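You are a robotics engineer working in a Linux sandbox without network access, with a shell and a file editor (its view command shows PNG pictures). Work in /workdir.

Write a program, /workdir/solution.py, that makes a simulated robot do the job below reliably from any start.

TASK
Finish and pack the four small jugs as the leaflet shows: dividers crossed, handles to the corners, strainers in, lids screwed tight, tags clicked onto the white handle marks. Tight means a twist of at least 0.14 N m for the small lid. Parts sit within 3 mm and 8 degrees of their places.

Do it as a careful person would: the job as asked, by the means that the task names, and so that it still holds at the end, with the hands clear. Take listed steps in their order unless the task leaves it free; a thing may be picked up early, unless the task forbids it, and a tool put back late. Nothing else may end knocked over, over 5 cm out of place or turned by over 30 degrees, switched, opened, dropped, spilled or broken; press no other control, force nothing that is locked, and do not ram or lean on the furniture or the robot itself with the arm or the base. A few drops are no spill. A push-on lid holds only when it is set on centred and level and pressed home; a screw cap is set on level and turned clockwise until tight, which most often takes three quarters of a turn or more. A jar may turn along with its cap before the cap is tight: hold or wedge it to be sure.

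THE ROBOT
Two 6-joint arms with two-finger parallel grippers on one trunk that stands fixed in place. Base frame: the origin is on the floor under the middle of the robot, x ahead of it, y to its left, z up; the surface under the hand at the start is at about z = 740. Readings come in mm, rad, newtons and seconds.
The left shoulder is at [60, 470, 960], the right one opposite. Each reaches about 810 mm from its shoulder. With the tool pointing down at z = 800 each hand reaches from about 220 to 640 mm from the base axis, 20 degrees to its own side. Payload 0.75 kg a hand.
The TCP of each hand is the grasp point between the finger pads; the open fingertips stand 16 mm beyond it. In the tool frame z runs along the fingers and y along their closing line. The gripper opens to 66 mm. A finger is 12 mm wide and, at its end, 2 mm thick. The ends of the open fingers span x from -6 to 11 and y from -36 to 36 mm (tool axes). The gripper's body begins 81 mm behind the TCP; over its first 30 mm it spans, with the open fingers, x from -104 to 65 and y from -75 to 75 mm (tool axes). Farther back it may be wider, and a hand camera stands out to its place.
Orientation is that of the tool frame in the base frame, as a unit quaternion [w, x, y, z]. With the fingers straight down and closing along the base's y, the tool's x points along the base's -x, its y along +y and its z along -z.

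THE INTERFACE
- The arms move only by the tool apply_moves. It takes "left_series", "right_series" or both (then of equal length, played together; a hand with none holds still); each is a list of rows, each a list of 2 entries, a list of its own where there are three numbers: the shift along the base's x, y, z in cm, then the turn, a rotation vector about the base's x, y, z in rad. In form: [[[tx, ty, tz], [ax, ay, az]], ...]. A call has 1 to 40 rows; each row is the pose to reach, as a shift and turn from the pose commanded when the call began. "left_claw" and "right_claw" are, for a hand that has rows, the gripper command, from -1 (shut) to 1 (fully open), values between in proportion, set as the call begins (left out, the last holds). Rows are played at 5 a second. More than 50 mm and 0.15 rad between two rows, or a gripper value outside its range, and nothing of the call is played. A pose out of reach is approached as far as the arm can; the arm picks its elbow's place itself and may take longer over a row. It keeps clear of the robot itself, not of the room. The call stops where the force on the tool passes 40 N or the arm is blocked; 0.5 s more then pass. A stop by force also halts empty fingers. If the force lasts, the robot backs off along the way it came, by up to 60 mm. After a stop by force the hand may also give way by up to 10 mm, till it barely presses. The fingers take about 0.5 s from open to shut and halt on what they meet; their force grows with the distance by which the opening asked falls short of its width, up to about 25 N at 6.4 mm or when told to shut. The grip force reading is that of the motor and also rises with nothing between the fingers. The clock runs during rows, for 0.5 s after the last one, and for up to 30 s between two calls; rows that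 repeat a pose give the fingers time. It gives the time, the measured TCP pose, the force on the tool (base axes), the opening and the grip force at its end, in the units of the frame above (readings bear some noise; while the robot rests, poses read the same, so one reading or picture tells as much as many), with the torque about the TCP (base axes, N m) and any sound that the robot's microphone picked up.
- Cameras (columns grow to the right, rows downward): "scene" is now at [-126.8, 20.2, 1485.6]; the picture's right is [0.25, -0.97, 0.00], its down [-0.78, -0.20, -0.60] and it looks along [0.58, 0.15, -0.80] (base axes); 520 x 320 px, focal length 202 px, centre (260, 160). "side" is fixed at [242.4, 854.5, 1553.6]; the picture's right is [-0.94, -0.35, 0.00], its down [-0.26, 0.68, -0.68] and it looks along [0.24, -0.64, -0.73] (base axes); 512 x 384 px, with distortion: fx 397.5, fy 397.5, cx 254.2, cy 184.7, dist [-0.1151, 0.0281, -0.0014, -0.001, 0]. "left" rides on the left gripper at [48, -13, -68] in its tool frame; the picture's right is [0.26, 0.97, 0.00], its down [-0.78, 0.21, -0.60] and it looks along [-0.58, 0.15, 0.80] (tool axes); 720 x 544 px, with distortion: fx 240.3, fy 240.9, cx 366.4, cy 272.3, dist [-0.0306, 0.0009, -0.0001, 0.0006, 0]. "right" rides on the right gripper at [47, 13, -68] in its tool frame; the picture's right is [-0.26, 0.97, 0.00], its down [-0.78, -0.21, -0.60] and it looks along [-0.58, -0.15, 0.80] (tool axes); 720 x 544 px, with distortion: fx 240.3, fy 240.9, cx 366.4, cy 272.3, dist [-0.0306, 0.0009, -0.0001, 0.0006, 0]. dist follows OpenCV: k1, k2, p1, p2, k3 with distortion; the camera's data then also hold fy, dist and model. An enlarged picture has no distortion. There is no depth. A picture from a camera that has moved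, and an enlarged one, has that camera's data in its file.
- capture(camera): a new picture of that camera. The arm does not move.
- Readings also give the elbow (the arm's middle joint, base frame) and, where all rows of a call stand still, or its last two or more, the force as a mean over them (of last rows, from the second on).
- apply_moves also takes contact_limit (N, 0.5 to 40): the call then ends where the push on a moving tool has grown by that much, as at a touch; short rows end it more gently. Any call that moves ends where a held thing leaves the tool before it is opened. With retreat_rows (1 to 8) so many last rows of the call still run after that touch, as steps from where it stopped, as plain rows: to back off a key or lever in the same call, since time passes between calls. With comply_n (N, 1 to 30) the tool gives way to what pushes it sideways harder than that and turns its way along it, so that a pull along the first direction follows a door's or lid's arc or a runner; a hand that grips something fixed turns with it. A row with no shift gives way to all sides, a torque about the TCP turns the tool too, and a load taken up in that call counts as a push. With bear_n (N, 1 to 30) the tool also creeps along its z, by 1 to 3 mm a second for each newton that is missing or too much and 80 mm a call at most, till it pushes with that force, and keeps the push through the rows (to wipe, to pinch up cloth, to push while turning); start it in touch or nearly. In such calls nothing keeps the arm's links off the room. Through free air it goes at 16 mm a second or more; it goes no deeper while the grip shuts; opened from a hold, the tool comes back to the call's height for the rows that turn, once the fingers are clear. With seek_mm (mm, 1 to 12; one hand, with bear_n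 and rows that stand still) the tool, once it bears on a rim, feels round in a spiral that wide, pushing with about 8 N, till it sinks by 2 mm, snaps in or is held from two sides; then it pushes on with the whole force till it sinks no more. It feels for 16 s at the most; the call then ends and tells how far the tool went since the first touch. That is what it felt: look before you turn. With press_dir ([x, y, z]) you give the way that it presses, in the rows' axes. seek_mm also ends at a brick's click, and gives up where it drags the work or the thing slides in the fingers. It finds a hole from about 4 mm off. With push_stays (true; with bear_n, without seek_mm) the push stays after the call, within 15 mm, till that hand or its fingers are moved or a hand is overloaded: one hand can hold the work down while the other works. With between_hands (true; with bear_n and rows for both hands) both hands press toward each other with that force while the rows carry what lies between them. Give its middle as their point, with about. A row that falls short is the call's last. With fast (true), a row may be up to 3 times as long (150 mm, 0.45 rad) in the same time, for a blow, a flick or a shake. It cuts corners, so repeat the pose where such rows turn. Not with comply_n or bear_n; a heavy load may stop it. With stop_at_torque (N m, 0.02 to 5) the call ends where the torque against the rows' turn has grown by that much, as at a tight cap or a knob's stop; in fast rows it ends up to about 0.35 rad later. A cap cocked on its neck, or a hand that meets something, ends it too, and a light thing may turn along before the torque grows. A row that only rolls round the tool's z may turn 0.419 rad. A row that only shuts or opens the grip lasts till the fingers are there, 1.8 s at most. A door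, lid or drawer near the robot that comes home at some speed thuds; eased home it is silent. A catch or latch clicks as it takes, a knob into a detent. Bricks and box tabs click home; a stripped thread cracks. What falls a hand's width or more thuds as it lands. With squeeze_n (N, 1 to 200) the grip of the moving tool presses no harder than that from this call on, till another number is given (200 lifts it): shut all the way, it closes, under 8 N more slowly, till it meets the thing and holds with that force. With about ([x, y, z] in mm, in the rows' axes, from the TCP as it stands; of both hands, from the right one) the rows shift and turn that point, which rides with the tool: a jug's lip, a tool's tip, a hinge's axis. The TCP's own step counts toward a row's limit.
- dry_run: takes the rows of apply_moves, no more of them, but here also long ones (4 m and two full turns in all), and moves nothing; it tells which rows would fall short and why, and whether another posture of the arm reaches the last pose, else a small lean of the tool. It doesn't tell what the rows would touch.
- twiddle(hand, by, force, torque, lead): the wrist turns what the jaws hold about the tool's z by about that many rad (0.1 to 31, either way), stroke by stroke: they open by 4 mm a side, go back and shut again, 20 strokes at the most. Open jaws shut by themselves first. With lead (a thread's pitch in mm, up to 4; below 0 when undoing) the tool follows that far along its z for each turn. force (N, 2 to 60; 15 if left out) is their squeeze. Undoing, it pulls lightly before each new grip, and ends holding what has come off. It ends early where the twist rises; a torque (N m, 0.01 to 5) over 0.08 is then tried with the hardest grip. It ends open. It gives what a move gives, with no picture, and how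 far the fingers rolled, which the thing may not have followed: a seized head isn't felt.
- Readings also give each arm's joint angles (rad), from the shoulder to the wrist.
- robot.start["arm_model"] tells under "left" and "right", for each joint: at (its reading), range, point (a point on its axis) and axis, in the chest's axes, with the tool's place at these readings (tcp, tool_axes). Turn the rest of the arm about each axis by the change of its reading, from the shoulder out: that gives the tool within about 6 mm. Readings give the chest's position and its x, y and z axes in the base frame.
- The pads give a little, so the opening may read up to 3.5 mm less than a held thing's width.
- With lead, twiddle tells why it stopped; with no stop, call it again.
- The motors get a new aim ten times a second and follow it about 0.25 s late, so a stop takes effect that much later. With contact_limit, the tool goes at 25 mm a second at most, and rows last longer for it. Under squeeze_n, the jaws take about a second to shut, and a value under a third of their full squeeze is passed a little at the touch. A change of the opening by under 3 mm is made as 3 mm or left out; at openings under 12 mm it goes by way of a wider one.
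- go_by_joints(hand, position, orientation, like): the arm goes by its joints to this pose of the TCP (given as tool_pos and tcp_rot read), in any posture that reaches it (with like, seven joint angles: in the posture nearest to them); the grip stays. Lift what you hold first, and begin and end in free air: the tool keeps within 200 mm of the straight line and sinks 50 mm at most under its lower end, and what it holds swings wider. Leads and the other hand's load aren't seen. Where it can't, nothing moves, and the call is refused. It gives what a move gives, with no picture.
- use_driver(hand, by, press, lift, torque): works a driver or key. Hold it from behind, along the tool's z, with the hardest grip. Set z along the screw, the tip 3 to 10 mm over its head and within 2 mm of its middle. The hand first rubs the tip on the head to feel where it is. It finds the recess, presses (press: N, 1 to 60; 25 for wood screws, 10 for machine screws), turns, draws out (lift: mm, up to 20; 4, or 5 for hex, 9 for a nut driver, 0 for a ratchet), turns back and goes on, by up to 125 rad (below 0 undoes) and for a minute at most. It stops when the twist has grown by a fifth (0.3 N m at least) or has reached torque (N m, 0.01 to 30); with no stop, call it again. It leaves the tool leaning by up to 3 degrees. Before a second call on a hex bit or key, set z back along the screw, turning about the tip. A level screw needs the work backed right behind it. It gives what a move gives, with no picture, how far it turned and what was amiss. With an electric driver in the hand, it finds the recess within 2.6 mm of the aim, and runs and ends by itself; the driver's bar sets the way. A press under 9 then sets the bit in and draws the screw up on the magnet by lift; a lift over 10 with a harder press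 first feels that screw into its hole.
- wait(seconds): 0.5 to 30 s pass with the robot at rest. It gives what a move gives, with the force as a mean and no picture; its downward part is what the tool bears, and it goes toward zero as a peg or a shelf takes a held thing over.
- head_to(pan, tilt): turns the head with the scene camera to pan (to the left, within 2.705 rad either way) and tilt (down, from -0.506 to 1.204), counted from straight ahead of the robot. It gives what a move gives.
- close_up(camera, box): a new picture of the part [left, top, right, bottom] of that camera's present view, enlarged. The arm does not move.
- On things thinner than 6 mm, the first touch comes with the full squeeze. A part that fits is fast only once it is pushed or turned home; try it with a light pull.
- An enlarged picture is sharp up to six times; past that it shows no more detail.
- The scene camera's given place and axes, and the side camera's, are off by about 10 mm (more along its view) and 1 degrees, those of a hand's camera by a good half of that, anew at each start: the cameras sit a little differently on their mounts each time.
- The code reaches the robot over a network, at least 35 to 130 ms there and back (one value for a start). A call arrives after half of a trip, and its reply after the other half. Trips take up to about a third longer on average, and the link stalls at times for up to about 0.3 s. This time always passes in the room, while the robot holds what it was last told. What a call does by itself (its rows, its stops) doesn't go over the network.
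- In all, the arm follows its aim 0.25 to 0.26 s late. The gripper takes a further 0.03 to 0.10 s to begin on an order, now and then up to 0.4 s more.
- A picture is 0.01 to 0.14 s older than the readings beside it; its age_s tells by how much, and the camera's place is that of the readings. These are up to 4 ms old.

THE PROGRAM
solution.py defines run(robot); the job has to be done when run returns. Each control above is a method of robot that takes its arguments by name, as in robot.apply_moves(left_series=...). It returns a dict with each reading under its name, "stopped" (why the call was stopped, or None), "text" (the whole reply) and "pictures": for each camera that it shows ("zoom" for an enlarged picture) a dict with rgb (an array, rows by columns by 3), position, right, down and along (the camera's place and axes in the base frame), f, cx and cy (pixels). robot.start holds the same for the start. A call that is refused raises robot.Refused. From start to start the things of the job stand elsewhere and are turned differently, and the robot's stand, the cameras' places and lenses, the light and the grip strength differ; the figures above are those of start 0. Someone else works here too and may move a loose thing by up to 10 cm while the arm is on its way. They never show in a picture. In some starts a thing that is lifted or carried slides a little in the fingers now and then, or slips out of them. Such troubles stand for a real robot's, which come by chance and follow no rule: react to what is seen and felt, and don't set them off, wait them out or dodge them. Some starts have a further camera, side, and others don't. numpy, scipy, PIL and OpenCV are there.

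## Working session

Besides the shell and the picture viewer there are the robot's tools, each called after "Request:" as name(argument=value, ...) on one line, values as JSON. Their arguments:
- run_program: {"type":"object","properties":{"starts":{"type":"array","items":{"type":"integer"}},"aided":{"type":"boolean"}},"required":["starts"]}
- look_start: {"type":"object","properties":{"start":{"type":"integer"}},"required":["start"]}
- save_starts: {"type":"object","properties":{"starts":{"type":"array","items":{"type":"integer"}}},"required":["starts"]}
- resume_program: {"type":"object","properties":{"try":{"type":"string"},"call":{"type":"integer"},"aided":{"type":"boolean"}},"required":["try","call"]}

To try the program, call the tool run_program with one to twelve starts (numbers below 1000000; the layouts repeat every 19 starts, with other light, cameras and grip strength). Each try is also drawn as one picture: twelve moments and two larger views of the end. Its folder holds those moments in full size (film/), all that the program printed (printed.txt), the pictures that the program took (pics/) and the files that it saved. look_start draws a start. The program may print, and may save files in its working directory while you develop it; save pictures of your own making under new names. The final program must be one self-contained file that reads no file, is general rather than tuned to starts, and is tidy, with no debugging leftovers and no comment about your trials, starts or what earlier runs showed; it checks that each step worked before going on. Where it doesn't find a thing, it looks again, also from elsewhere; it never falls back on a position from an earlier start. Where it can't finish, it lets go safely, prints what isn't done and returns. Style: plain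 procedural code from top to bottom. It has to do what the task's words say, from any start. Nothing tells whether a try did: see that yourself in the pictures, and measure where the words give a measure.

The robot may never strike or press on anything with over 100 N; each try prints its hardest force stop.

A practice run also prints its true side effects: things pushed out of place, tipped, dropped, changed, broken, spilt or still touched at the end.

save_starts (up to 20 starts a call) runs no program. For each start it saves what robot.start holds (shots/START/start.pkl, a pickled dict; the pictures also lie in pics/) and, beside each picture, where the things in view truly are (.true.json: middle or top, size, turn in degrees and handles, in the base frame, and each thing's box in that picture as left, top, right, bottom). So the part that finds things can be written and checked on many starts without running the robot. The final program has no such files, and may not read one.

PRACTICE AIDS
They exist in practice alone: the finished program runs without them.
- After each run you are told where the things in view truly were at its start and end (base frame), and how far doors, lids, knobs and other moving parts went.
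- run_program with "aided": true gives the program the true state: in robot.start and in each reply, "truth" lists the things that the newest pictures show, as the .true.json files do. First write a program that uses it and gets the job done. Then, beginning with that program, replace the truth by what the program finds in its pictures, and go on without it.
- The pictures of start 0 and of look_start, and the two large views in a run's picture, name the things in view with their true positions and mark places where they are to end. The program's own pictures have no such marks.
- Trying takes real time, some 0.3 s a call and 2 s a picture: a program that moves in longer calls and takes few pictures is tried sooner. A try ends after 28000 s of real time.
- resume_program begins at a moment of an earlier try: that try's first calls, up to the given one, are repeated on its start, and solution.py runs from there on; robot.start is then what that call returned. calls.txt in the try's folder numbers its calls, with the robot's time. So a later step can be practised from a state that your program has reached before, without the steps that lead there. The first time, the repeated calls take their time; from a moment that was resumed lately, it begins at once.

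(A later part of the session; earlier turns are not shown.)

```bash
cd /workdir && ls && wc -l src/*.py && cat src/40_shapes.py src/78_tags.py
```

```text
dev
lg.sh
lg2.sh
lt.sh
mk.py
mont.py
pics
runs
shots
solution.py
src
start0
sv.py
tr.py
  351 src/10_arm.py
  149 src/20_camera.py
  251 src/30_edges.py
  164 src/40_shapes.py
   68 src/45_find.py
   52 src/50_calibrate.py
  112 src/55_space.py
  158 src/58_locate.py
  200 src/60_grasp.py
   83 src/65_relay.py
  107 src/68_carton.py
   63 src/70_dividers.py
   33 src/72_jugs.py
   43 src/74_strainers.py
  116 src/76_lids.py
   60 src/78_tags.py
   75 src/90_job.py
 2085 total


# ---------------------------------------------------------------- shapes

TIP = 16.0                      # the fingertips' z in the tool's frame
PAD_BACK, PAD_FRONT = -1.55, 8.4
PAD = (PAD_BACK + PAD_FRONT) / 2


def finger_section(depth):
    """The corners of the left finger at a depth behind its tip, with the fingers shut."""
    return [(x, y, TIP - depth) for x in (PAD_BACK - 0.356 * depth, PAD_FRONT + 0.2 * depth)
            for y in (0.1 * depth, 1.9 + 0.443 * depth)]


FINGER_CORNERS = (finger_section(0) + finger_section(62),
                  finger_section(34) + finger_section(62) + [(x, y, z) for x, z in ((26, -32), (26, -48), (20, -81), (-22, -81))
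                                                             for y in (7, 32)])
FINGER = {side: [hull(np.array(corners) * (1, side, 1)) for corners in FINGER_CORNERS] for side in (1, -1)}
HAND_BODY = (((-35, -75, -111), (35, 75, -81)), ((-104, -25, -135), (-35, 25, -85)), ((30, -28, -90), (68, 28, -56)),
             ((-45, -45, -230), (45, 45, -111)))
BODY = [box(*corners) for corners in HAND_BODY]


def hand_solids(pose, opening, whole):
    return [(FINGER[side], pose @ shift(y=side * opening / 2)) for side in (1, -1)] + [(BODY, pose)] * whole


def finger_outline(opening):
    rows = []
    for side in (1, -1):
        near, far, farther = ((np.array(finger_section(depth)) + (0, opening / 2, 0)) * (1, side, 1) for depth in (0, 28, 50))
        rows += [segment(near[3], far[3], (0.3, side, 0.3), "dark", 2), segment(near[0], farther[0], (-1, -side, 0), "dark", 3),
                 segment(near[0], near[2], (0, -side, 1), "dark", 1.5)]
    return np.concatenate(rows)


def facing(eye, half, step):
    """Angles round a turned shape on the side toward the eye."""
    return np.degrees(np.arctan2(eye[1], eye[0])) + np.arange(-half, half + 1, step)


# Each thing has its origin in the middle of its foot; a tag and the rail have it in the middle of their top.
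OUTER, INNER, WALL_TOP, FLOOR = 125.5, 121.5, 100.0, 4.0
CARD_LENGTH, CARD_HEIGHT, CARD_HALF, FLAP = 120.0, 90.0, 1.5, 28.0
RIM, NECK, SEAT, MARK, CELL = 172.3, 157.5, 105.2, (-52.0, 0.0, 169.6), 53.8
JUG_BODY = ((0, 41), (7, 43.4), (30, 44), (50, 43.9), (70, 43.3), (90, 42), (110, 38.9), (132, 31.3))
CAP_LOW, CAP_TOP, STRAINER_TOP, CLIP = 13.4, 26.0, 54.0, 2.5
LEVER = [(3.9, 5.7, 29.5), (-32, 7.1, 31), (-41, 5.8, 31), (-43.9, 3, 31)]
LEVER += [(x, -y, z) for x, y, z in LEVER[::-1]]
CLIP_HALF = 3.75
CLIP_PROFILE = np.array([(9.7, 0), (9.7, -14.6), (7.9, -14.6), (7.9, -CLIP), (-7.9, -CLIP), (-7.9, -20.5),
                         (-9.7, -20.5), (-9.7, 0)])


def carton_outline(eye):
    rows = [polygon(rectangle((-OUTER, OUTER), (-OUTER, OUTER), WALL_TOP), "card top", 7),
            polygon(rectangle((-INNER, INNER), (-INNER, INNER), WALL_TOP), "bright", 7, -1)]
    for out in radial((0, 90, 180, 270)):
        if eye @ out > OUTER + 30:
            along = OUTER * np.cross(UP, out)
            rows.append(segment(OUTER * out - along, OUTER * out + along, -UP, "card", 14))
    return np.concatenate(rows)


def divider_outline(flap, eye):
    """flap: the side (1 or -1) to which the flap at +x is folded; 1 has its slot above, -1 below."""
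    rows = []
    for end in (1, -1):
        x, inner, y = end * CARD_LENGTH, end * (CARD_LENGTH - 2 * CARD_HALF), end * flap
        for side in (1, -1):
            rows.append(segment((6 * end, side * CARD_HALF, CARD_HEIGHT), (inner, side * CARD_HALF, CARD_HEIGHT),
                                (0, side, 0), "card top", 5))
            if side * eye[1] > 20:
                rows.append(segment((6 * end, side * CARD_HALF, 0), (inner, side * CARD_HALF, 0), -UP, "any", 8))
        if flap > 0:
            rows.append(segment((5.5 * end, -1, CARD_HEIGHT), (5.5 * end, 1, CARD_HEIGHT), (-end, 0, 0), "card top", 0.4))
        else:
            near = np.copysign(CARD_HALF, eye[1])
            rows.append(segment((2 * end, near, 8), (2 * end, near, 44), (-end, 0, 0), "bright", 4))
        corners = ((x, -y * CARD_HALF), (x, y * FLAP), (inner, y * FLAP), (inner, y * CARD_HALF))
        for a, b, out in zip(corners, corners[1:], ((end, 0, 0), (0, y, 0), (-end, 0, 0))):
            rows.append(segment((*a, CARD_HEIGHT), (*b, CARD_HEIGHT), out, "card top", 2.5))
        for corner, first, second in zip(corners, ((0, -y), (end, 0), (0, y)), ((end, 0), (0, y), (-end, 0))):
            shows = np.array([first, second]) @ (eye[:2] - corner) > 0
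            if shows[0] != shows[1]:
                rows.append(segment((*corner, 3), (*corner, CARD_HEIGHT - 3), (*np.add(first, second), 0), "any", 6))
    return np.concatenate(rows)


def divider_solids(flap):
    return [box((-CARD_LENGTH, -CARD_HALF, 0), (CARD_LENGTH, CARD_HALF, CARD_HEIGHT))] + [
        box((end * (CARD_LENGTH - 2 * CARD_HALF), 0, 0), (end * CARD_LENGTH, end * flap * FLAP, CARD_HEIGHT))
        for end in (1, -1)]


def jug_outline(eye):
    angles, near = np.arange(0, 360, 8.0), facing(eye, 64, 8)
    rows = [circle(29.3, RIM, angles[(angles > 30) & (angles < 330) & (abs(angles - 180) > 16)], "grey top"),
            circle(22.8, RIM, angles[5:-4], "bright", (-1, 0)), circle(15.3, NECK, angles[::2], "dark"),
            flanks(((141, 29.5), (169, 29.5)), eye, "grey", 5), flanks(JUG_BODY[1:], eye, "pink", 6),
            circle(30.4, 132.4, near, "pink", (0, 1)), circle(43.4, 7, near, "pink", (0, -1)),
            polygon(rectangle((-56.5, -47.4), (-6.35, 6.35), MARK[2]), "bright", 3)]
    for side in (1, -1):
        rows.append(segment((-32, 7 * side, 167), (-64, 7 * side, 167), (0, side, 0), "grey top", 3))
        if abs(eye[1]) < 0.3 * abs(eye[0] + 79):
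            rows.append(segment((-79, 7 * side, 65), (-79, 7 * side, 145), (0, side, 0), "grey", 8))
    return np.concatenate(rows)


def lid_outline(eye):
    angles = np.arange(0, 360, 8.0)
    rows = [circle(29.5, CAP_TOP, angles[abs(angles - 180) > 20], "bright"), polygon(LEVER, "grey", 2.5),
            flanks(((CAP_LOW + 1, 29.5), (CAP_TOP - 2, 29.5)), eye, "red", 3), flanks(((1, 22.2), (12, 22.2)), eye, "grey", 3)]
    if eye[2] < np.hypot(*eye[:2]):
        rows.append(circle(29.5, CAP_LOW, facing(eye, 64, 8), "red", (0, -1)))
    return np.concatenate(rows)


def strainer_outline(eye):
    angles = np.arange(0, 360, 10.0)
    return np.concatenate([circle(21.2, STRAINER_TOP, angles, "any"), circle(12.7, STRAINER_TOP, angles[::2], "any"),
                           flanks(((4, 13.8), (46, 13.8)), eye, "grey", 3)])


def tag_outline(eye):
    """The clip's edges that stand against what lies behind it, and the disc if its face shows."""
    rows, ends = [], np.roll(CLIP_PROFILE, -1, 0)
    normals = unit((ends - CLIP_PROFILE)[:, ::-1] * (-1, 1))
    shown = ((eye[1:] - CLIP_PROFILE) * normals).sum(1) > 0
    for k, (a, b) in enumerate(zip(CLIP_PROFILE, ends)):
        for x in (CLIP_HALF, -CLIP_HALF):
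            if (eye[0] / x > 1) != shown[k]:
                rows.append(segment((x, *a), (x, *b), (x / CLIP_HALF, *normals[k]), "yellow", 1.2))
        if shown[k] != shown[k - 1] and a[1] != -CLIP:
            rows.append(segment((-CLIP_HALF, *a), (CLIP_HALF, *a), (0, *(normals[k] + normals[k - 1])), "yellow", 1.2))
    if eye[1] < -30:
        out = radial(np.arange(110, 431, 10))[:, (0, 2, 1)]
        rows.append(edge(18 * out + (0, -10, -37.1), np.cross(out, (0, 1, 0)), out, "any"))
    return np.concatenate(rows)


def rail_outline(eye):
    return np.concatenate([polygon(rectangle((-123, 123), (-7, 7), 0), "grey top", 5)])


OUTLINES = {"carton": carton_outline, "divider": lambda eye: divider_outline(1, eye),
            "cross divider": lambda eye: divider_outline(-1, eye), "jug": jug_outline, "lid": lid_outline,
            "strainer": strainer_outline, "tag": tag_outline, "rail": rail_outline}
SOLIDS = {"carton": [hull(carry(turn("z", angle), list(itertools.product((INNER, OUTER), (-OUTER, OUTER), (0, WALL_TOP)))))
                     for angle in (0, 90, 180, 270)],
          "divider": divider_solids(1), "cross divider": divider_solids(-1),
          "jug": [turned(*JUG_BODY[1::2], (0, 42)), turned((132, 29.5), (156, 29.5)), box((-84, -7, 58), (-74.5, 7, 152)),
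                  hull([(x, y, z) for x, z in ((-28, 169), (-65, 169), (-79, 162), (-84, 150), (-28, 152)) for y in (7, -7)]),
                  hull([(44, 0, RIM), (26, 13, RIM), (26, -13, RIM), (28, 0, 152)])]
                 + [turned((156, 26), (156, 29.3), (RIM, 26), (RIM, 29.3), angles=(a, a + 20, a + 40)) for a in range(0, 360, 40)],
          "lid": [turned((0, 22.2), (CAP_LOW, 22.2)), turned((CAP_LOW, 29.5), (CAP_TOP, 29.5)), box((-43.9, -6, 27), (3.9, 6, 30.5))],
          "strainer": [turned((0, 12), (3, 13.8), (52, 13.8)), turned((52.3, 21.2), (STRAINER_TOP, 21.2))],
          "tag": [box((-3.7, -9.7, -CLIP), (3.7, 9.7, 0)), box((-3.7, -9.7, -19.4), (3.7, -7.9, 0)), box((-3.7, 7.9, -14.6), (3.7, 9.7, 0)),
                  hull([(18 * x, y, 18 * z - 37.1) for x, z, _ in radial(range(0, 360, 30)) for y in (-10, -8)])],
          "rail": [box((-123, -7, -9), (123, 7, 0))] + [box((110 * end, -9, -66), (128 * end, 9, -9)) for end in (1, -1)]}
# The height of each kind's top face above its origin, and of its origin above the table at the start.
TOPS = {"carton": (WALL_TOP, 0), "divider": (CARD_HEIGHT, 0), "cross divider": (CARD_HEIGHT, 0), "jug": (RIM, 0),
        "lid": (CAP_TOP, 0), "strainer": (STRAINER_TOP, 0), "tag": (0, 68.0), "rail": (0, 68.0 - CLIP)}


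# ---------------------------------------------------------------- tags

TAG_PLACE = shift(MARK[0], 0, MARK[2] + CLIP)


def snap_on(hand, pose):
    """Pushes the held tag down, harder and harder, till it is heard to snap; then it eases off."""
    world["snapped"], top = False, world[hand]["held"]["grasp"][:3, 3]
    for newtons in (11, 15, 19):
        bear(hand, holding(hand, pose @ shift(z=5)), -newtons * UP, top)
        trace("PUSH", newtons, force(hand), between(pose, world[hand]["held"]["pose"]))  # DBG
        if world["snapped"]:
            break
    bear(hand, tool(hand), -3 * UP, top)
    return world["snapped"]


def hang(hand, tag, support, local):
    """Hangs the held tag astride the rail or a jug's handle; its disc goes down beside that first."""
    def posed(height, aside=0.0):
        return support["pose"] @ local @ shift(0, -aside, height)

    hover(hand, lambda: posed(78, 9), support)
    lower(hand, holding(hand, posed(28, 7)), step=18)
    for lean_on in (1.2, 2.2, 0.4, 3.0):
        if not (check_hold(hand) and spot(hand, support)):
            raise Trouble("the tag or the %s is not to be seen" % support["kind"])
        legs = carry(tag["grasp"], (0, 0, -14))
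        servo(hand, holding(hand, posed(22, 1)), legs)
        settle(hand, holding(hand, posed(18, -lean_on)), 0.9, legs, 4)
        look(hand, bounds(tag, tag["pose"], 10))  # DBG
        if support["kind"] == "rail":
            left = lower(hand, holding(hand, posed(0, -0.6 * lean_on)), legs, 6, 4)
            trace("LEFT", float(left), between(posed(0), tag["pose"]))  # DBG
            if left < 7:
                return
        else:
            servo(hand, holding(hand, posed(12, -0.6 * lean_on)), legs)
            if snap_on(hand, posed(0, -0.4 * lean_on)):
                return
        look(hand, bounds(tag, tag["pose"], 10))  # DBG
        go(hand, holding(hand, posed(30, 3)), 8)
    raise Trouble("a tag does not go on the %s" % support["kind"])


def put_tag():
    """Clicks the handiest tag onto one of the jugs that have none."""
    bare = [jug for jug in things("jug") if part_of(jug, "tag") is None]
    draw_carton_near()
    tag, goal = fetch("tag", lambda: [jug["pose"] @ TAG_PLACE @ shift(z=12) for jug in bare], 20)
    jug = min(bare, key=lambda jug: np.linalg.norm((jug["pose"] @ TAG_PLACE - goal)[:3, 3]))
    hang("left", tag, jug, TAG_PLACE)
    let_go("left", WIDTHS["tag"][1], 50)
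    tag["pose"], tag["on"] = jug["pose"] @ TAG_PLACE, jug
    in_place("left", jug)
    seen = spot("left", tag)
    trace("RESULT", between(jug["pose"] @ TAG_PLACE, tag["pose"]), float(seen), "jug", between(place_of(jug), jug["pose"]))  # DBG
    tag["pose"] = jug["pose"] @ TAG_PLACE
```

```bash
cd /workdir && cat src/10_arm.py src/60_grasp.py
```

```text
"""Packs four small jugs into their display carton as the leaflet shows.

Lengths are in mm, poses are 4 x 4 matrices in the base frame, and angles are in
degrees except for joint angles, which are in rad.
"""
import itertools

import cv2
import numpy as np
from scipy.spatial import ConvexHull, cKDTree
from scipy.spatial.transform import Rotation

TABLE = 740.0
HANDS = ("left", "right")
UP = np.array([0.0, 0.0, 1.0])

# Everything that is known at present: the robot, its last reply, the arms and the things.
world = {}


class Trouble(Exception):
    """A step did not work."""


# ---------------------------------------------------------------- poses

def shift(x=0.0, y=0.0, z=0.0):
    pose = np.eye(4)
    pose[:3, 3] = x, y, z
    return pose


def turn(axis, degrees):
    """A turn about the axis "x", "y" or "z"."""
    i, j = {"x": (1, 2), "y": (2, 0), "z": (0, 1)}[axis]
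    c, s = np.cos(np.radians(degrees)), np.sin(np.radians(degrees))
    pose = np.eye(4)
    pose[i, i], pose[i, j], pose[j, i], pose[j, j] = c, -s, s, c
    return pose


def twist(six):
    """The pose of a shift (mm) and a rotation vector (degrees)."""
    pose = shift(*six[:3])
    pose[:3, :3] = cv2.Rodrigues(np.radians(np.asarray(six[3:], float)))[0]
    return pose


def untwist(pose):
    return np.r_[pose[:3, 3], np.degrees(Rotation.from_matrix(pose[:3, :3]).as_rotvec())]


def inverse(pose):
    back = np.eye(4)
    back[:3, :3] = pose[:3, :3].T
    back[:3, 3] = -pose[:3, :3].T @ pose[:3, 3]
    return back


def carry(pose, points):
    return np.asarray(points, float) @ pose[:3, :3].T + pose[:3, 3]


def nudged(pose, six):
    """The pose shifted and turned about its own origin, along the base's axes."""
    out = pose.copy()
    out[:3, :3] = twist(six)[:3, :3] @ pose[:3, :3]
    out[:3, 3] += six[:3]
    return out


def between(start, end):
    """The nudge that takes one pose to another."""
    angle = Rotation.from_matrix(end[:3, :3] @ start[:3, :3].T).as_rotvec()
    return np.r_[end[:3, 3] - start[:3, 3], np.degrees(angle)]


def standing(x, y, z, yaw):
    return shift(x, y, z) @ turn("z", yaw)


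def yaw_of(pose):
    return np.degrees(np.arctan2(pose[1, 0], pose[0, 0]))


def tilt_of(pose):
    return np.degrees(np.arccos(min(1.0, abs(pose[2, 2]))))


def wrapped(degrees, period=360.0):
    return (degrees + period / 2) % period - period / 2


def unit(vectors):
    return vectors / np.maximum(np.linalg.norm(vectors, axis=-1, keepdims=True), 1e-9)


def pointing(point, yaw, lean=0.0, toward=0.0):
    """A tool pose: fingers down, turned by yaw, then leaning toward a compass heading."""
    return (shift(*point) @ turn("z", toward) @ turn("y", -lean) @ turn("z", yaw - toward)
            @ turn("y", 180))


# ---------------------------------------------------------------- kinematics

UPPER_ARM = np.array([59.6, 0.0, 300.0])
FOREARM, HAND_LENGTH = 300.0, 199.7
JOINT_SIGNS = {"left": np.array([-1, 1, 1, -1, 1, -1]), "right": np.ones(6)}
CAMERA_SEAT = {"left": (47.55, -12.55, -67.5), "right": (47.55, 12.55, -67.5)}
JOINT_LOW = np.radians([-170, -100, 27, -100, 12, -170])
JOINT_HIGH = np.radians([170, 67, 170, 100, 122, 170])


def chain(hand, joints):
    """A point on each joint's axis, the axes, and the tool's pose."""
    links = (None, None, UPPER_ARM, (0, 0, FOREARM), None, None)
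    frame = shift(*world[hand]["shoulder"])
    points, axes = [], []
    for axis, link, angle in zip("zyyzyz", links, np.degrees(joints)):
        if link is not None:
            frame = frame @ shift(*link)
        frame = frame @ turn(axis, angle)
        points.append(frame[:3, 3])
        axes.append(frame[:3, "xyz".index(axis)])
    return np.array(points), np.array(axes), frame @ shift(z=HAND_LENGTH)


def jacobian(hand, joints, point):
    """Shift of a point that rides on the tool, and the tool's turn (rad), for each joint."""
    points, axes, _ = chain(hand, joints)
    return np.r_[np.cross(axes, point - points).T, axes.T]


def joints_for(hand, pose):
    """The joint angles of a tool pose; out of reach, the arm is stretched toward it."""
    wrist = pose[:3, 3] - HAND_LENGTH * pose[:3, 2] - world[hand]["shoulder"]
    upper, crank = np.linalg.norm(UPPER_ARM), np.arctan2(UPPER_ARM[0], UPPER_ARM[2])
    cosine = (wrist @ wrist - upper ** 2 - FOREARM ** 2) / (2 * upper * FOREARM)
    bend = np.arccos(np.clip(cosine, -1, 1))
    heading = np.arctan2(wrist[1], wrist[0])
    lift = (np.arctan2(np.hypot(*wrist[:2]), wrist[2])
            - np.arctan2(FOREARM * np.sin(bend), upper + FOREARM * np.cos(bend)))
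    rest = (turn("z", np.degrees(heading)) @ turn("y", np.degrees(lift + bend))).T @ pose
    return np.array([heading, lift - crank, bend + crank, np.arctan2(rest[1, 2], rest[0, 2]),
                     np.arccos(np.clip(rest[2, 2], -1, 1)), np.arctan2(rest[2, 1], -rest[2, 0])])


def leeway(hand, pose):
    """How far (degrees) the tightest joint is from its limit; below zero, out of reach."""
    joints = joints_for(hand, pose)
    return np.degrees(min((joints - JOINT_LOW).min(), (JOINT_HIGH - joints).min()))


def bearing(hand, point):
    away = np.asarray(point[:2]) - world[hand]["shoulder"][:2]
    return np.degrees(np.arctan2(away[1], away[0]))


def read_pose(hand):
    reply = world["reply"]
    pose = shift(*reply[hand + "_tool_pos"])
    pose[:3, :3] = Rotation.from_quat(np.roll(reply[hand + "_tcp_rot"], -1)).as_matrix()
    return pose


def read_joints(hand):
    """The joint readings, blended with the finer reading of the tool's place."""
    joints = np.array(world["reply"][hand + "_joint angles"])[[0, 1, 3, 4, 5, 6]] * JOINT_SIGNS[hand]
    pose = chain(hand, joints)[2]
    miss = between(pose, read_pose(hand))
    weight = np.array([4, 4, 4, 800, 800, 800])
    slope = jacobian(hand, joints, pose[:3, 3]) * weight[:, None]
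    pull = slope.T @ (np.r_[miss[:3], np.radians(miss[3:])] * weight)
    return joints + np.linalg.solve(slope.T @ slope + 1e6 * np.eye(6), pull)


def joints_now(hand):
    return read_joints(hand) + world[hand]["zero"]


def tool(hand):
    """Where the tool truly is."""
    return chain(hand, joints_now(hand))[2]


def gap(hand):
    return world["reply"][hand + "_finger_gap"]


def set_up(robot):
    world.clear()
    world.update(robot=robot, reply=robot.start, things=[], snapped=False)
    for hand in HANDS:
        shoulder = np.add(robot.start["arm_model"][hand]["point"][1], robot.start["chest position"])
        arm = world[hand] = {"shoulder": np.round(shoulder), "zero": np.zeros(6), "bias": np.zeros(6),
                             "way": np.zeros(6), "held": None, "aim": read_pose(hand)}
        camera = given_pose(robot.start["pictures"][hand])
        arm["mount"] = inverse(tool(hand)) @ camera
        arm["mount"][:3, 3] = CAMERA_SEAT[hand]
        arm["given mount"], arm["lens"] = arm["mount"], lens_of(robot.start["pictures"][hand])
        arm["given offset"] = shift(*(carry(tool(hand), CAMERA_SEAT[hand]) - camera[:3, 3]))


# ---------------------------------------------------------------- motion

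def friction(hand, joints):
    """The middle and half width (rad) of the band in which each joint rests off its command."""
    points, axes, pose = chain(hand, joints)
    out = np.cross(axes[1], UP)
    masses = 0.83 * points[2] + 0.57 * points[3] + 0.6 * carry(pose, (-15, 0, -90))
    load = 9.81e-3 * (masses - 2.0 * points[1]) @ out
    middle = np.radians([0, 0.18 * load, 0.3, 0, 0.1, 0]) + world[hand]["bias"]
    return middle, np.radians([0.09, 0.05 + 0.11 * abs(load), 0.35, 0.1, 0.1, 0.05])


def command(hand, joints, way):
    """The commanded pose that brings the joints to these angles; way: where in its band each one is."""
    middle, half = friction(hand, joints)
    return chain(hand, joints - world[hand]["zero"] - middle + half * way)[2]


def learn(hand, moved):
    """Sets the friction bands to what the readings show; moved: each joint's last move."""
    arm = world[hand]
    middle, half = friction(hand, joints_now(hand))
    lag = read_joints(hand) - joints_for(hand, arm["aim"])
    arm["way"] = np.where(np.abs(moved) > np.radians(0.12), np.sign(moved), np.clip((middle - lag) / half, -1, 1))
    arm["bias"] += lag - middle + half * arm["way"]


def play(hand, aims, **options):
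    """Sends commanded poses to the robot as rows."""
    arm = world[hand]
    rows = []
    for aim in aims:
        step = between(arm["aim"], aim)
        rows.append([list(step[:3] / 10), list(np.radians(step[3:]))])
    if "claw" in options:
        options[hand + "_claw"] = options.pop("claw")
    world["reply"] = world["robot"].apply_moves(**{hand + "_series": rows}, **options)
    arm["aim"] = aims[-1]
    world["snapped"] = world.get("snapped") or "snap" in world["reply"]["text"]
    if arm["held"]:
        relocate(arm["held"], tool(hand) @ arm["held"]["grasp"])
    trace("play", hand, len(rows), options)  # DBG
    if world["reply"]["stopped"]:
        arm["aim"] = read_pose(hand)
        arm["way"], arm["bias"] = np.zeros(6), np.zeros(6)
    return world["reply"]["stopped"]


def drive(hand, aims, **options):
    """Plays commanded poses in calls of allowed rows; gives the reason if it was stopped."""
    last, rows = world[hand]["aim"], []
    for aim in aims:
        step = between(last, aim)
        count = int(max(np.linalg.norm(step[:3]) / 48, np.linalg.norm(step[3:]) / 8.3)) + 1
        rows += [nudged(last, step * k / count) for k in range(1, count + 1)]
        last = aim
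    for _ in range(len(rows)):
        far = [np.linalg.norm(between(world[hand]["aim"], row)[3:]) > 160 for row in rows[:40]]
        count = far.index(True) if any(far) else len(far)
        stopped = play(hand, rows[:count], **options)
        rows = rows[count:]
        if stopped or not rows:
            return stopped


def follow(hand, poses, **options):
    """Takes the tool through free air along poses, with commands that make up for weight and friction."""
    last, way, aims = joints_now(hand), world[hand]["way"], []
    run = np.zeros(6)
    for pose in poses:
        joints = joints_for(hand, pose)
        if joints[2] < np.radians(18):
            raise Trouble("a place is out of the %s hand's reach" % hand)
        run = np.where((joints - last) * run >= 0, run, 0) + joints - last
        way = np.clip(way + (joints - last) / np.radians(0.25), -1, 1)
        aims.append(command(hand, joints, way))
        last = joints
    stopped = drive(hand, aims + aims[-1:], **options)
    if stopped:
        raise Trouble("the %s arm was stopped: %s" % (hand, stopped))
    learn(hand, run * (np.abs(run) > np.radians(0.7)))


def line(start, end, step=25.0):
    """Tool poses along the straight way between two poses."""
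    way = between(start, end)
    count = int(max(np.linalg.norm(way[:3]) / step, np.linalg.norm(way[3:]) / min(7, step / 2))) + 1
    return [nudged(start, way * k / count) for k in range(1, count + 1)]


def arc(hand, start, end):
    """Tool poses between two poses: the wrist goes straight, and the tool turns about the vertical."""
    joints = np.degrees(joints_for(hand, end) - joints_for(hand, start))
    whole = end[:3, :3] @ start[:3, :3].T
    yaw = np.degrees(np.arctan2(whole[1, 0] - whole[0, 1], whole[0, 0] + whole[1, 1]))
    yaw = joints[0] - joints[5] + wrapped(yaw - joints[0] + joints[5])
    lean = between(start, turn("z", -yaw) @ end)[3:]
    first, last = (carry(pose, (0, 0, -HAND_LENGTH)) for pose in (start, end))
    count = int(max(np.linalg.norm(last - first) / 30, (abs(yaw) + np.linalg.norm(lean)) / 7)) + 1
    poses = []
    for share in np.linspace(0, 1, count + 1)[1:]:
        pose = turn("z", share * yaw) @ nudged(start, np.r_[0, 0, 0, share * lean])
        pose[:3, 3] = first + share * (last - first) + HAND_LENGTH * pose[:3, 2]
        poses.append(pose)
    return poses


def go(hand, pose, step=25.0, **options):
    follow(hand, line(tool(hand), pose, step), **options)


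def servo(hand, pose, point=(0, 0, 0), rows=2):
    """One fine step toward a pose; the wrist stands in for small reversals of the shoulder and elbow."""
    arm, joints = world[hand], joints_now(hand)
    change = joints_for(hand, pose) - joints
    slope = jacobian(hand, joints, carry(pose, point)) * np.array([1, 1, 0.25, 50, 50, 50])[:, None]
    free, wanted = np.ones(6, bool), slope @ change
    for _ in range(2):
        free &= ~((change * arm["way"] < 0) & (np.abs(change) < np.radians([0, 0.7, 0.9, 0, 0, 0])))
        change = np.zeros(6)
        change[free] = np.linalg.lstsq(slope[:, free], wanted, rcond=None)[0]
    change *= np.abs(change) > np.radians(0.02)
    way = np.where(change * arm["way"] < 0.4 * np.abs(change), 0.4 * np.sign(change), arm["way"])
    stopped = drive(hand, line(arm["aim"], command(hand, joints + change, way), 8) + [command(hand, joints + change, way)] * (rows - 1))
    if stopped:
        raise Trouble("the %s arm was stopped: %s" % (hand, stopped))
    learn(hand, joints_now(hand) - joints)
    miss = between(tool(hand) @ shift(*point), pose @ shift(*point))
    trace("servo", "miss", miss, "asked", np.degrees(change), "got", np.degrees(joints_now(hand) - joints), "way", arm["way"])  # DBG
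    return miss


def settle(hand, pose, within=0.7, point=(0, 0, 0), tries=8, level=4.0):
    """Corrects the arm till a point of the tool is within so many mm, sideways and in level, of where the pose has it."""
    for _ in range(tries):
        now = tool(hand) @ shift(*point)
        miss = between(now, pose @ shift(*point))
        if np.hypot(*miss[:2]) < within and abs(miss[2]) < level and np.linalg.norm(miss[3:]) < 1.5:
            return True
        share = 0.7 if np.hypot(*miss[:2]) < 2.5 else 0.9
        servo(hand, nudged(now, share * miss) @ shift(*-np.array(point)), point)
    return False


def grip(hand, opening, **options):
    """Sets the fingers to an opening (mm) while the arm holds still."""
    play(hand, [world[hand]["aim"]] * 4, claw=np.clip(opening / 33 - 1, -1, 1), **options)
    return gap(hand)


# ---------------------------------------------------------------- choosing grasps

# For each kind, its width between the fingers and the opening with which they come.
WIDTHS = {"carton": (4, 24), "divider": (3, 22), "cross divider": (3, 22), "jug": (59, 66), "lid": (59, 66),
          "strainer": (42.4, 56), "tag": (20, 34)}
HOVER = 55.0
GIVE = np.radians([0.3, 0.25, 0.3, 1.3, 0.3, 0])        # of each joint, for a load of 1 N m


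def pinch(point, yaw, lean, depth, x):
    """The tool's pose that has a point between the pads, so far behind the tips and at the tool's x."""
    return pointing(point, yaw, lean, yaw) @ shift(-x, 0, depth - TIP)


def grasps(kind):
    """The tool's poses for holding a kind, in its frame, each with a cost."""
    leans = (0, 8, -8, 16, -16, 24, 32)
    if "divider" in kind:
        flap = 1 if kind == "divider" else -1
        spots = [((x * end, 0, CARD_HEIGHT - 8), 0, x / 30) for x in (28, 50, 75, 98) for end in (1, -1)]
        spots += [((end * (CARD_LENGTH - CARD_HALF), end * flap * 17, CARD_HEIGHT - 8), 90, 4) for end in (1, -1)]
        depth = 12
    elif kind == "carton":
        middle, leans, depth = (INNER + OUTER) / 2, (0, 12, -12), 12
        spots = [((-middle, y, WALL_TOP - 8), 90, 0) for y in range(-90, 91, 30)]
        spots += [((x, middle, WALL_TOP - 8), 0, 0) for x in range(-90, 91, 30)]
    elif kind == "jug":
        spots, depth = [((0, 0, RIM - 10), yaw, abs(yaw) / 20) for yaw in (0, 15, -15, 30, -30)], 12
    elif kind == "lid":
        spots, depth = [((0, 0, CAP_LOW + 7.5), yaw, abs(yaw) / 40) for yaw in (0, 25, -25, 50, -50)], 3.5
    elif kind == "strainer":
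        spots, depth = [((0, 0, STRAINER_TOP - 1), yaw, 0) for yaw in range(0, 180, 30)], 5
    else:
        spots, depth = [((0, 0, -5), 0, 0)], 4
    return [(pinch(point, yaw + flip, lean, depth, 0 if kind == "lid" and not lean else PAD), cost + abs(lean) / 10)
            for point, yaw, cost in spots for flip in (0, 180) for lean in leans]


def reach_cost(hand, pose, rise):
    """How awkward a pose is for the arm, also when raised; infinite where it is out of reach."""
    spare = min(leeway(hand, pose), leeway(hand, shift(z=rise) @ pose))
    return np.inf if spare < 0 else max(0, 16 - spare) / 6


def room_cost(hand, pose, opening, tree):
    free = min(clearance(tree, hand_dots(hand, shift(z=z) @ pose, opening)) for z in (0, 25))
    return np.inf if free < 3.5 else max(0, 14 - free) / 3


def best_grasp(hand, thing, start, goals, rise, extra=lambda grasp: 0):
    """The cheapest way for a hand to take a thing from a pose to one of the goals: cost, grasp and goal.

    rise: from how high above it the goal is approached; extra: a grasp's further cost.
    The cost is infinite where there is no way.
    """
    width, opening = WIDTHS[thing["kind"]]
    tree = obstacles(hand, thing, *[lid for lid in things("lid") if lid["on"] is thing])
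    options, best = [], (np.inf, None, None)
    for grasp, cost in grasps(thing["kind"]):
        cost += reach_cost(hand, start @ grasp, 35) + extra(grasp)
        if cost < np.inf:
            ends = sorted((reach_cost(hand, goal @ grasp, rise), k) for k, goal in enumerate(goals))
            options.append((cost, grasp, ends))
    for cost, grasp, ends in sorted(options, key=lambda option: option[0] + option[2][0][0]):
        if cost + ends[0][0] >= best[0]:
            break
        cost += room_cost(hand, start @ grasp, opening, tree)
        for end, k in ends:
            if cost + end < best[0]:
                total = cost + end + room_cost(hand, goals[k] @ grasp, min(opening, width + 8), tree)
                best = min(best, (total, grasp, goals[k]), key=lambda option: option[0])
    return best


# ---------------------------------------------------------------- picking up and setting down

def above(hand, pose, height):
    return within_reach(hand, shift(z=height) @ pose)


def force(hand):
    return np.array(world["reply"][hand + "_ft_force"])


def bear(hand, pose, push, point=(0, 0, 0)):
    """Aims the tool at a pose, and strains its soft joints so that a point of it pushes with about that force (N)."""
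    joints = joints_for(hand, pose)
    strain = GIVE * (jacobian(hand, joints, carry(pose, point))[:3].T @ push) / 1000
    world[hand]["way"] = np.zeros(6)
    aim = command(hand, joints + strain, np.zeros(6))
    return drive(hand, line(world[hand]["aim"], aim, 8) + [aim])


def held_up(hand):
    """Whether the tool stays where it is under a light push downward."""
    start, joints = tool(hand)[2, 3], joints_now(hand)
    for _ in range(3):
        if force(hand)[2] > 8:
            break
        play(hand, [shift(z=-3) @ world[hand]["aim"]] * 2)
        if start - tool(hand)[2, 3] > 1.5:
            learn(hand, joints_now(hand) - joints)
            return False
    return True


def lower(hand, pose, point=(0, 0, 0), step=10.0, beyond=0.0):
    """Goes down to a pose, or so many mm beyond, in corrected steps; gives the height that is left.

    Where it is held up, the arm eases off and stays.
    """
    arm = world[hand]
    for _ in range(30):
        height, bands = tool(hand)[2, 3] - pose[2, 3], (arm["bias"].copy(), arm["way"].copy())
        if height + beyond < 1.5:
            break
        down = min(step, height + beyond, max(4.0, height - 1) if beyond else step)
        down = height + beyond if height + beyond - down < 3 else down
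        servo(hand, shift(z=height - down) @ pose, point)
        if height - (tool(hand)[2, 3] - pose[2, 3]) < 0.3 * down and down > 3 and held_up(hand):
            height = tool(hand)[2, 3] - pose[2, 3]
            arm["bias"], arm["way"] = bands
            drive(hand, [command(hand, joints_now(hand), arm["way"])])
            return height
        if down < 3:
            break
    return tool(hand)[2, 3] - pose[2, 3]


def fits_grip(hand, thing):
    """Whether the fingers' opening is that of a hold on the thing."""
    return gap(hand) > 0.7 and abs(gap(hand) - WIDTHS[thing["kind"]][0] + 1.5) < 3.5


def shut_on(hand, thing, grasp):
    """Shuts the fingers; tells whether they hold the thing."""
    grip(hand, 0)
    if not fits_grip(hand, thing):
        return False
    if holder(thing):
        world[holder(thing)]["held"] = None
    world[hand]["held"] = thing
    held = inverse(tool(hand)) @ thing["pose"]
    thing["grasp"] = shift(y=-carry(held @ grasp, (PAD, 0, TIP))[1]) @ held
    return True


def close_on(hand, thing, grasp):
    """Brings the fingers round a thing and shuts them; False if it was elsewhere or is not held."""
    opening = WIDTHS[thing["kind"]][1]
    sunk = TOPS[thing["kind"]][0] - carry(grasp, (PAD, 0, TIP))[2]
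    travel(hand, above(hand, thing["pose"] @ grasp, sunk + HOVER), opening)
    if not in_place(hand, thing, 9):
        return False
    go(hand, above(hand, thing["pose"] @ grasp, sunk + 20), 15)
    if not in_place(hand, thing, 4):
        return False
    for _ in range(3):
        servo(hand, shift(z=sunk + 10) @ thing["pose"] @ grasp)
        settle(hand, shift(z=sunk + 7) @ thing["pose"] @ grasp, 1.3)
        left = lower(hand, thing["pose"] @ grasp)
        trace("AT", thing["kind"], between(thing["pose"] @ grasp, tool(hand)))  # DBG
        if left > -(3 if thing["kind"] in ("lid", "tag") else 6):
            break
        go(hand, above(hand, thing["pose"] @ grasp, sunk + 25), 8)
    if left < 4 and shut_on(hand, thing, grasp):
        return True
    grip(hand, opening)
    go(hand, above(hand, tool(hand), sunk + HOVER), 15)
    return False


def let_go(hand, opening, rise):
    """Opens the fingers and draws them straight up."""
    thing, world[hand]["held"] = world[hand]["held"], None
    if thing:
        relocate(thing, standing(*thing["pose"][:3, 3], yaw_of(thing["pose"])))
    if grip(hand, opening) < opening - 3:
        go(hand, shift(z=6) @ tool(hand))
        grip(hand, opening)
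    go(hand, above(hand, tool(hand), rise), 8)


def holding(hand, pose):
    """The tool's pose that has the held thing at a pose."""
    return pose @ inverse(world[hand]["held"]["grasp"])


def pick(hand, thing, plan):
    """Takes a thing up with the grasp that the plan gives, and gives the plan's goal."""
    for _ in range(6):
        cost, grasp, goal = plan()
        if cost == np.inf:
            break
        trace("PICK", hand, thing["kind"], float(cost), grasp[:3, 3], "lean", float(tilt_of(grasp)), "yaw", float(yaw_of(grasp)))  # DBG
        if close_on(hand, thing, grasp):
            return goal
    raise Trouble("the %s hand could not take a %s" % (hand, thing["kind"]))
```

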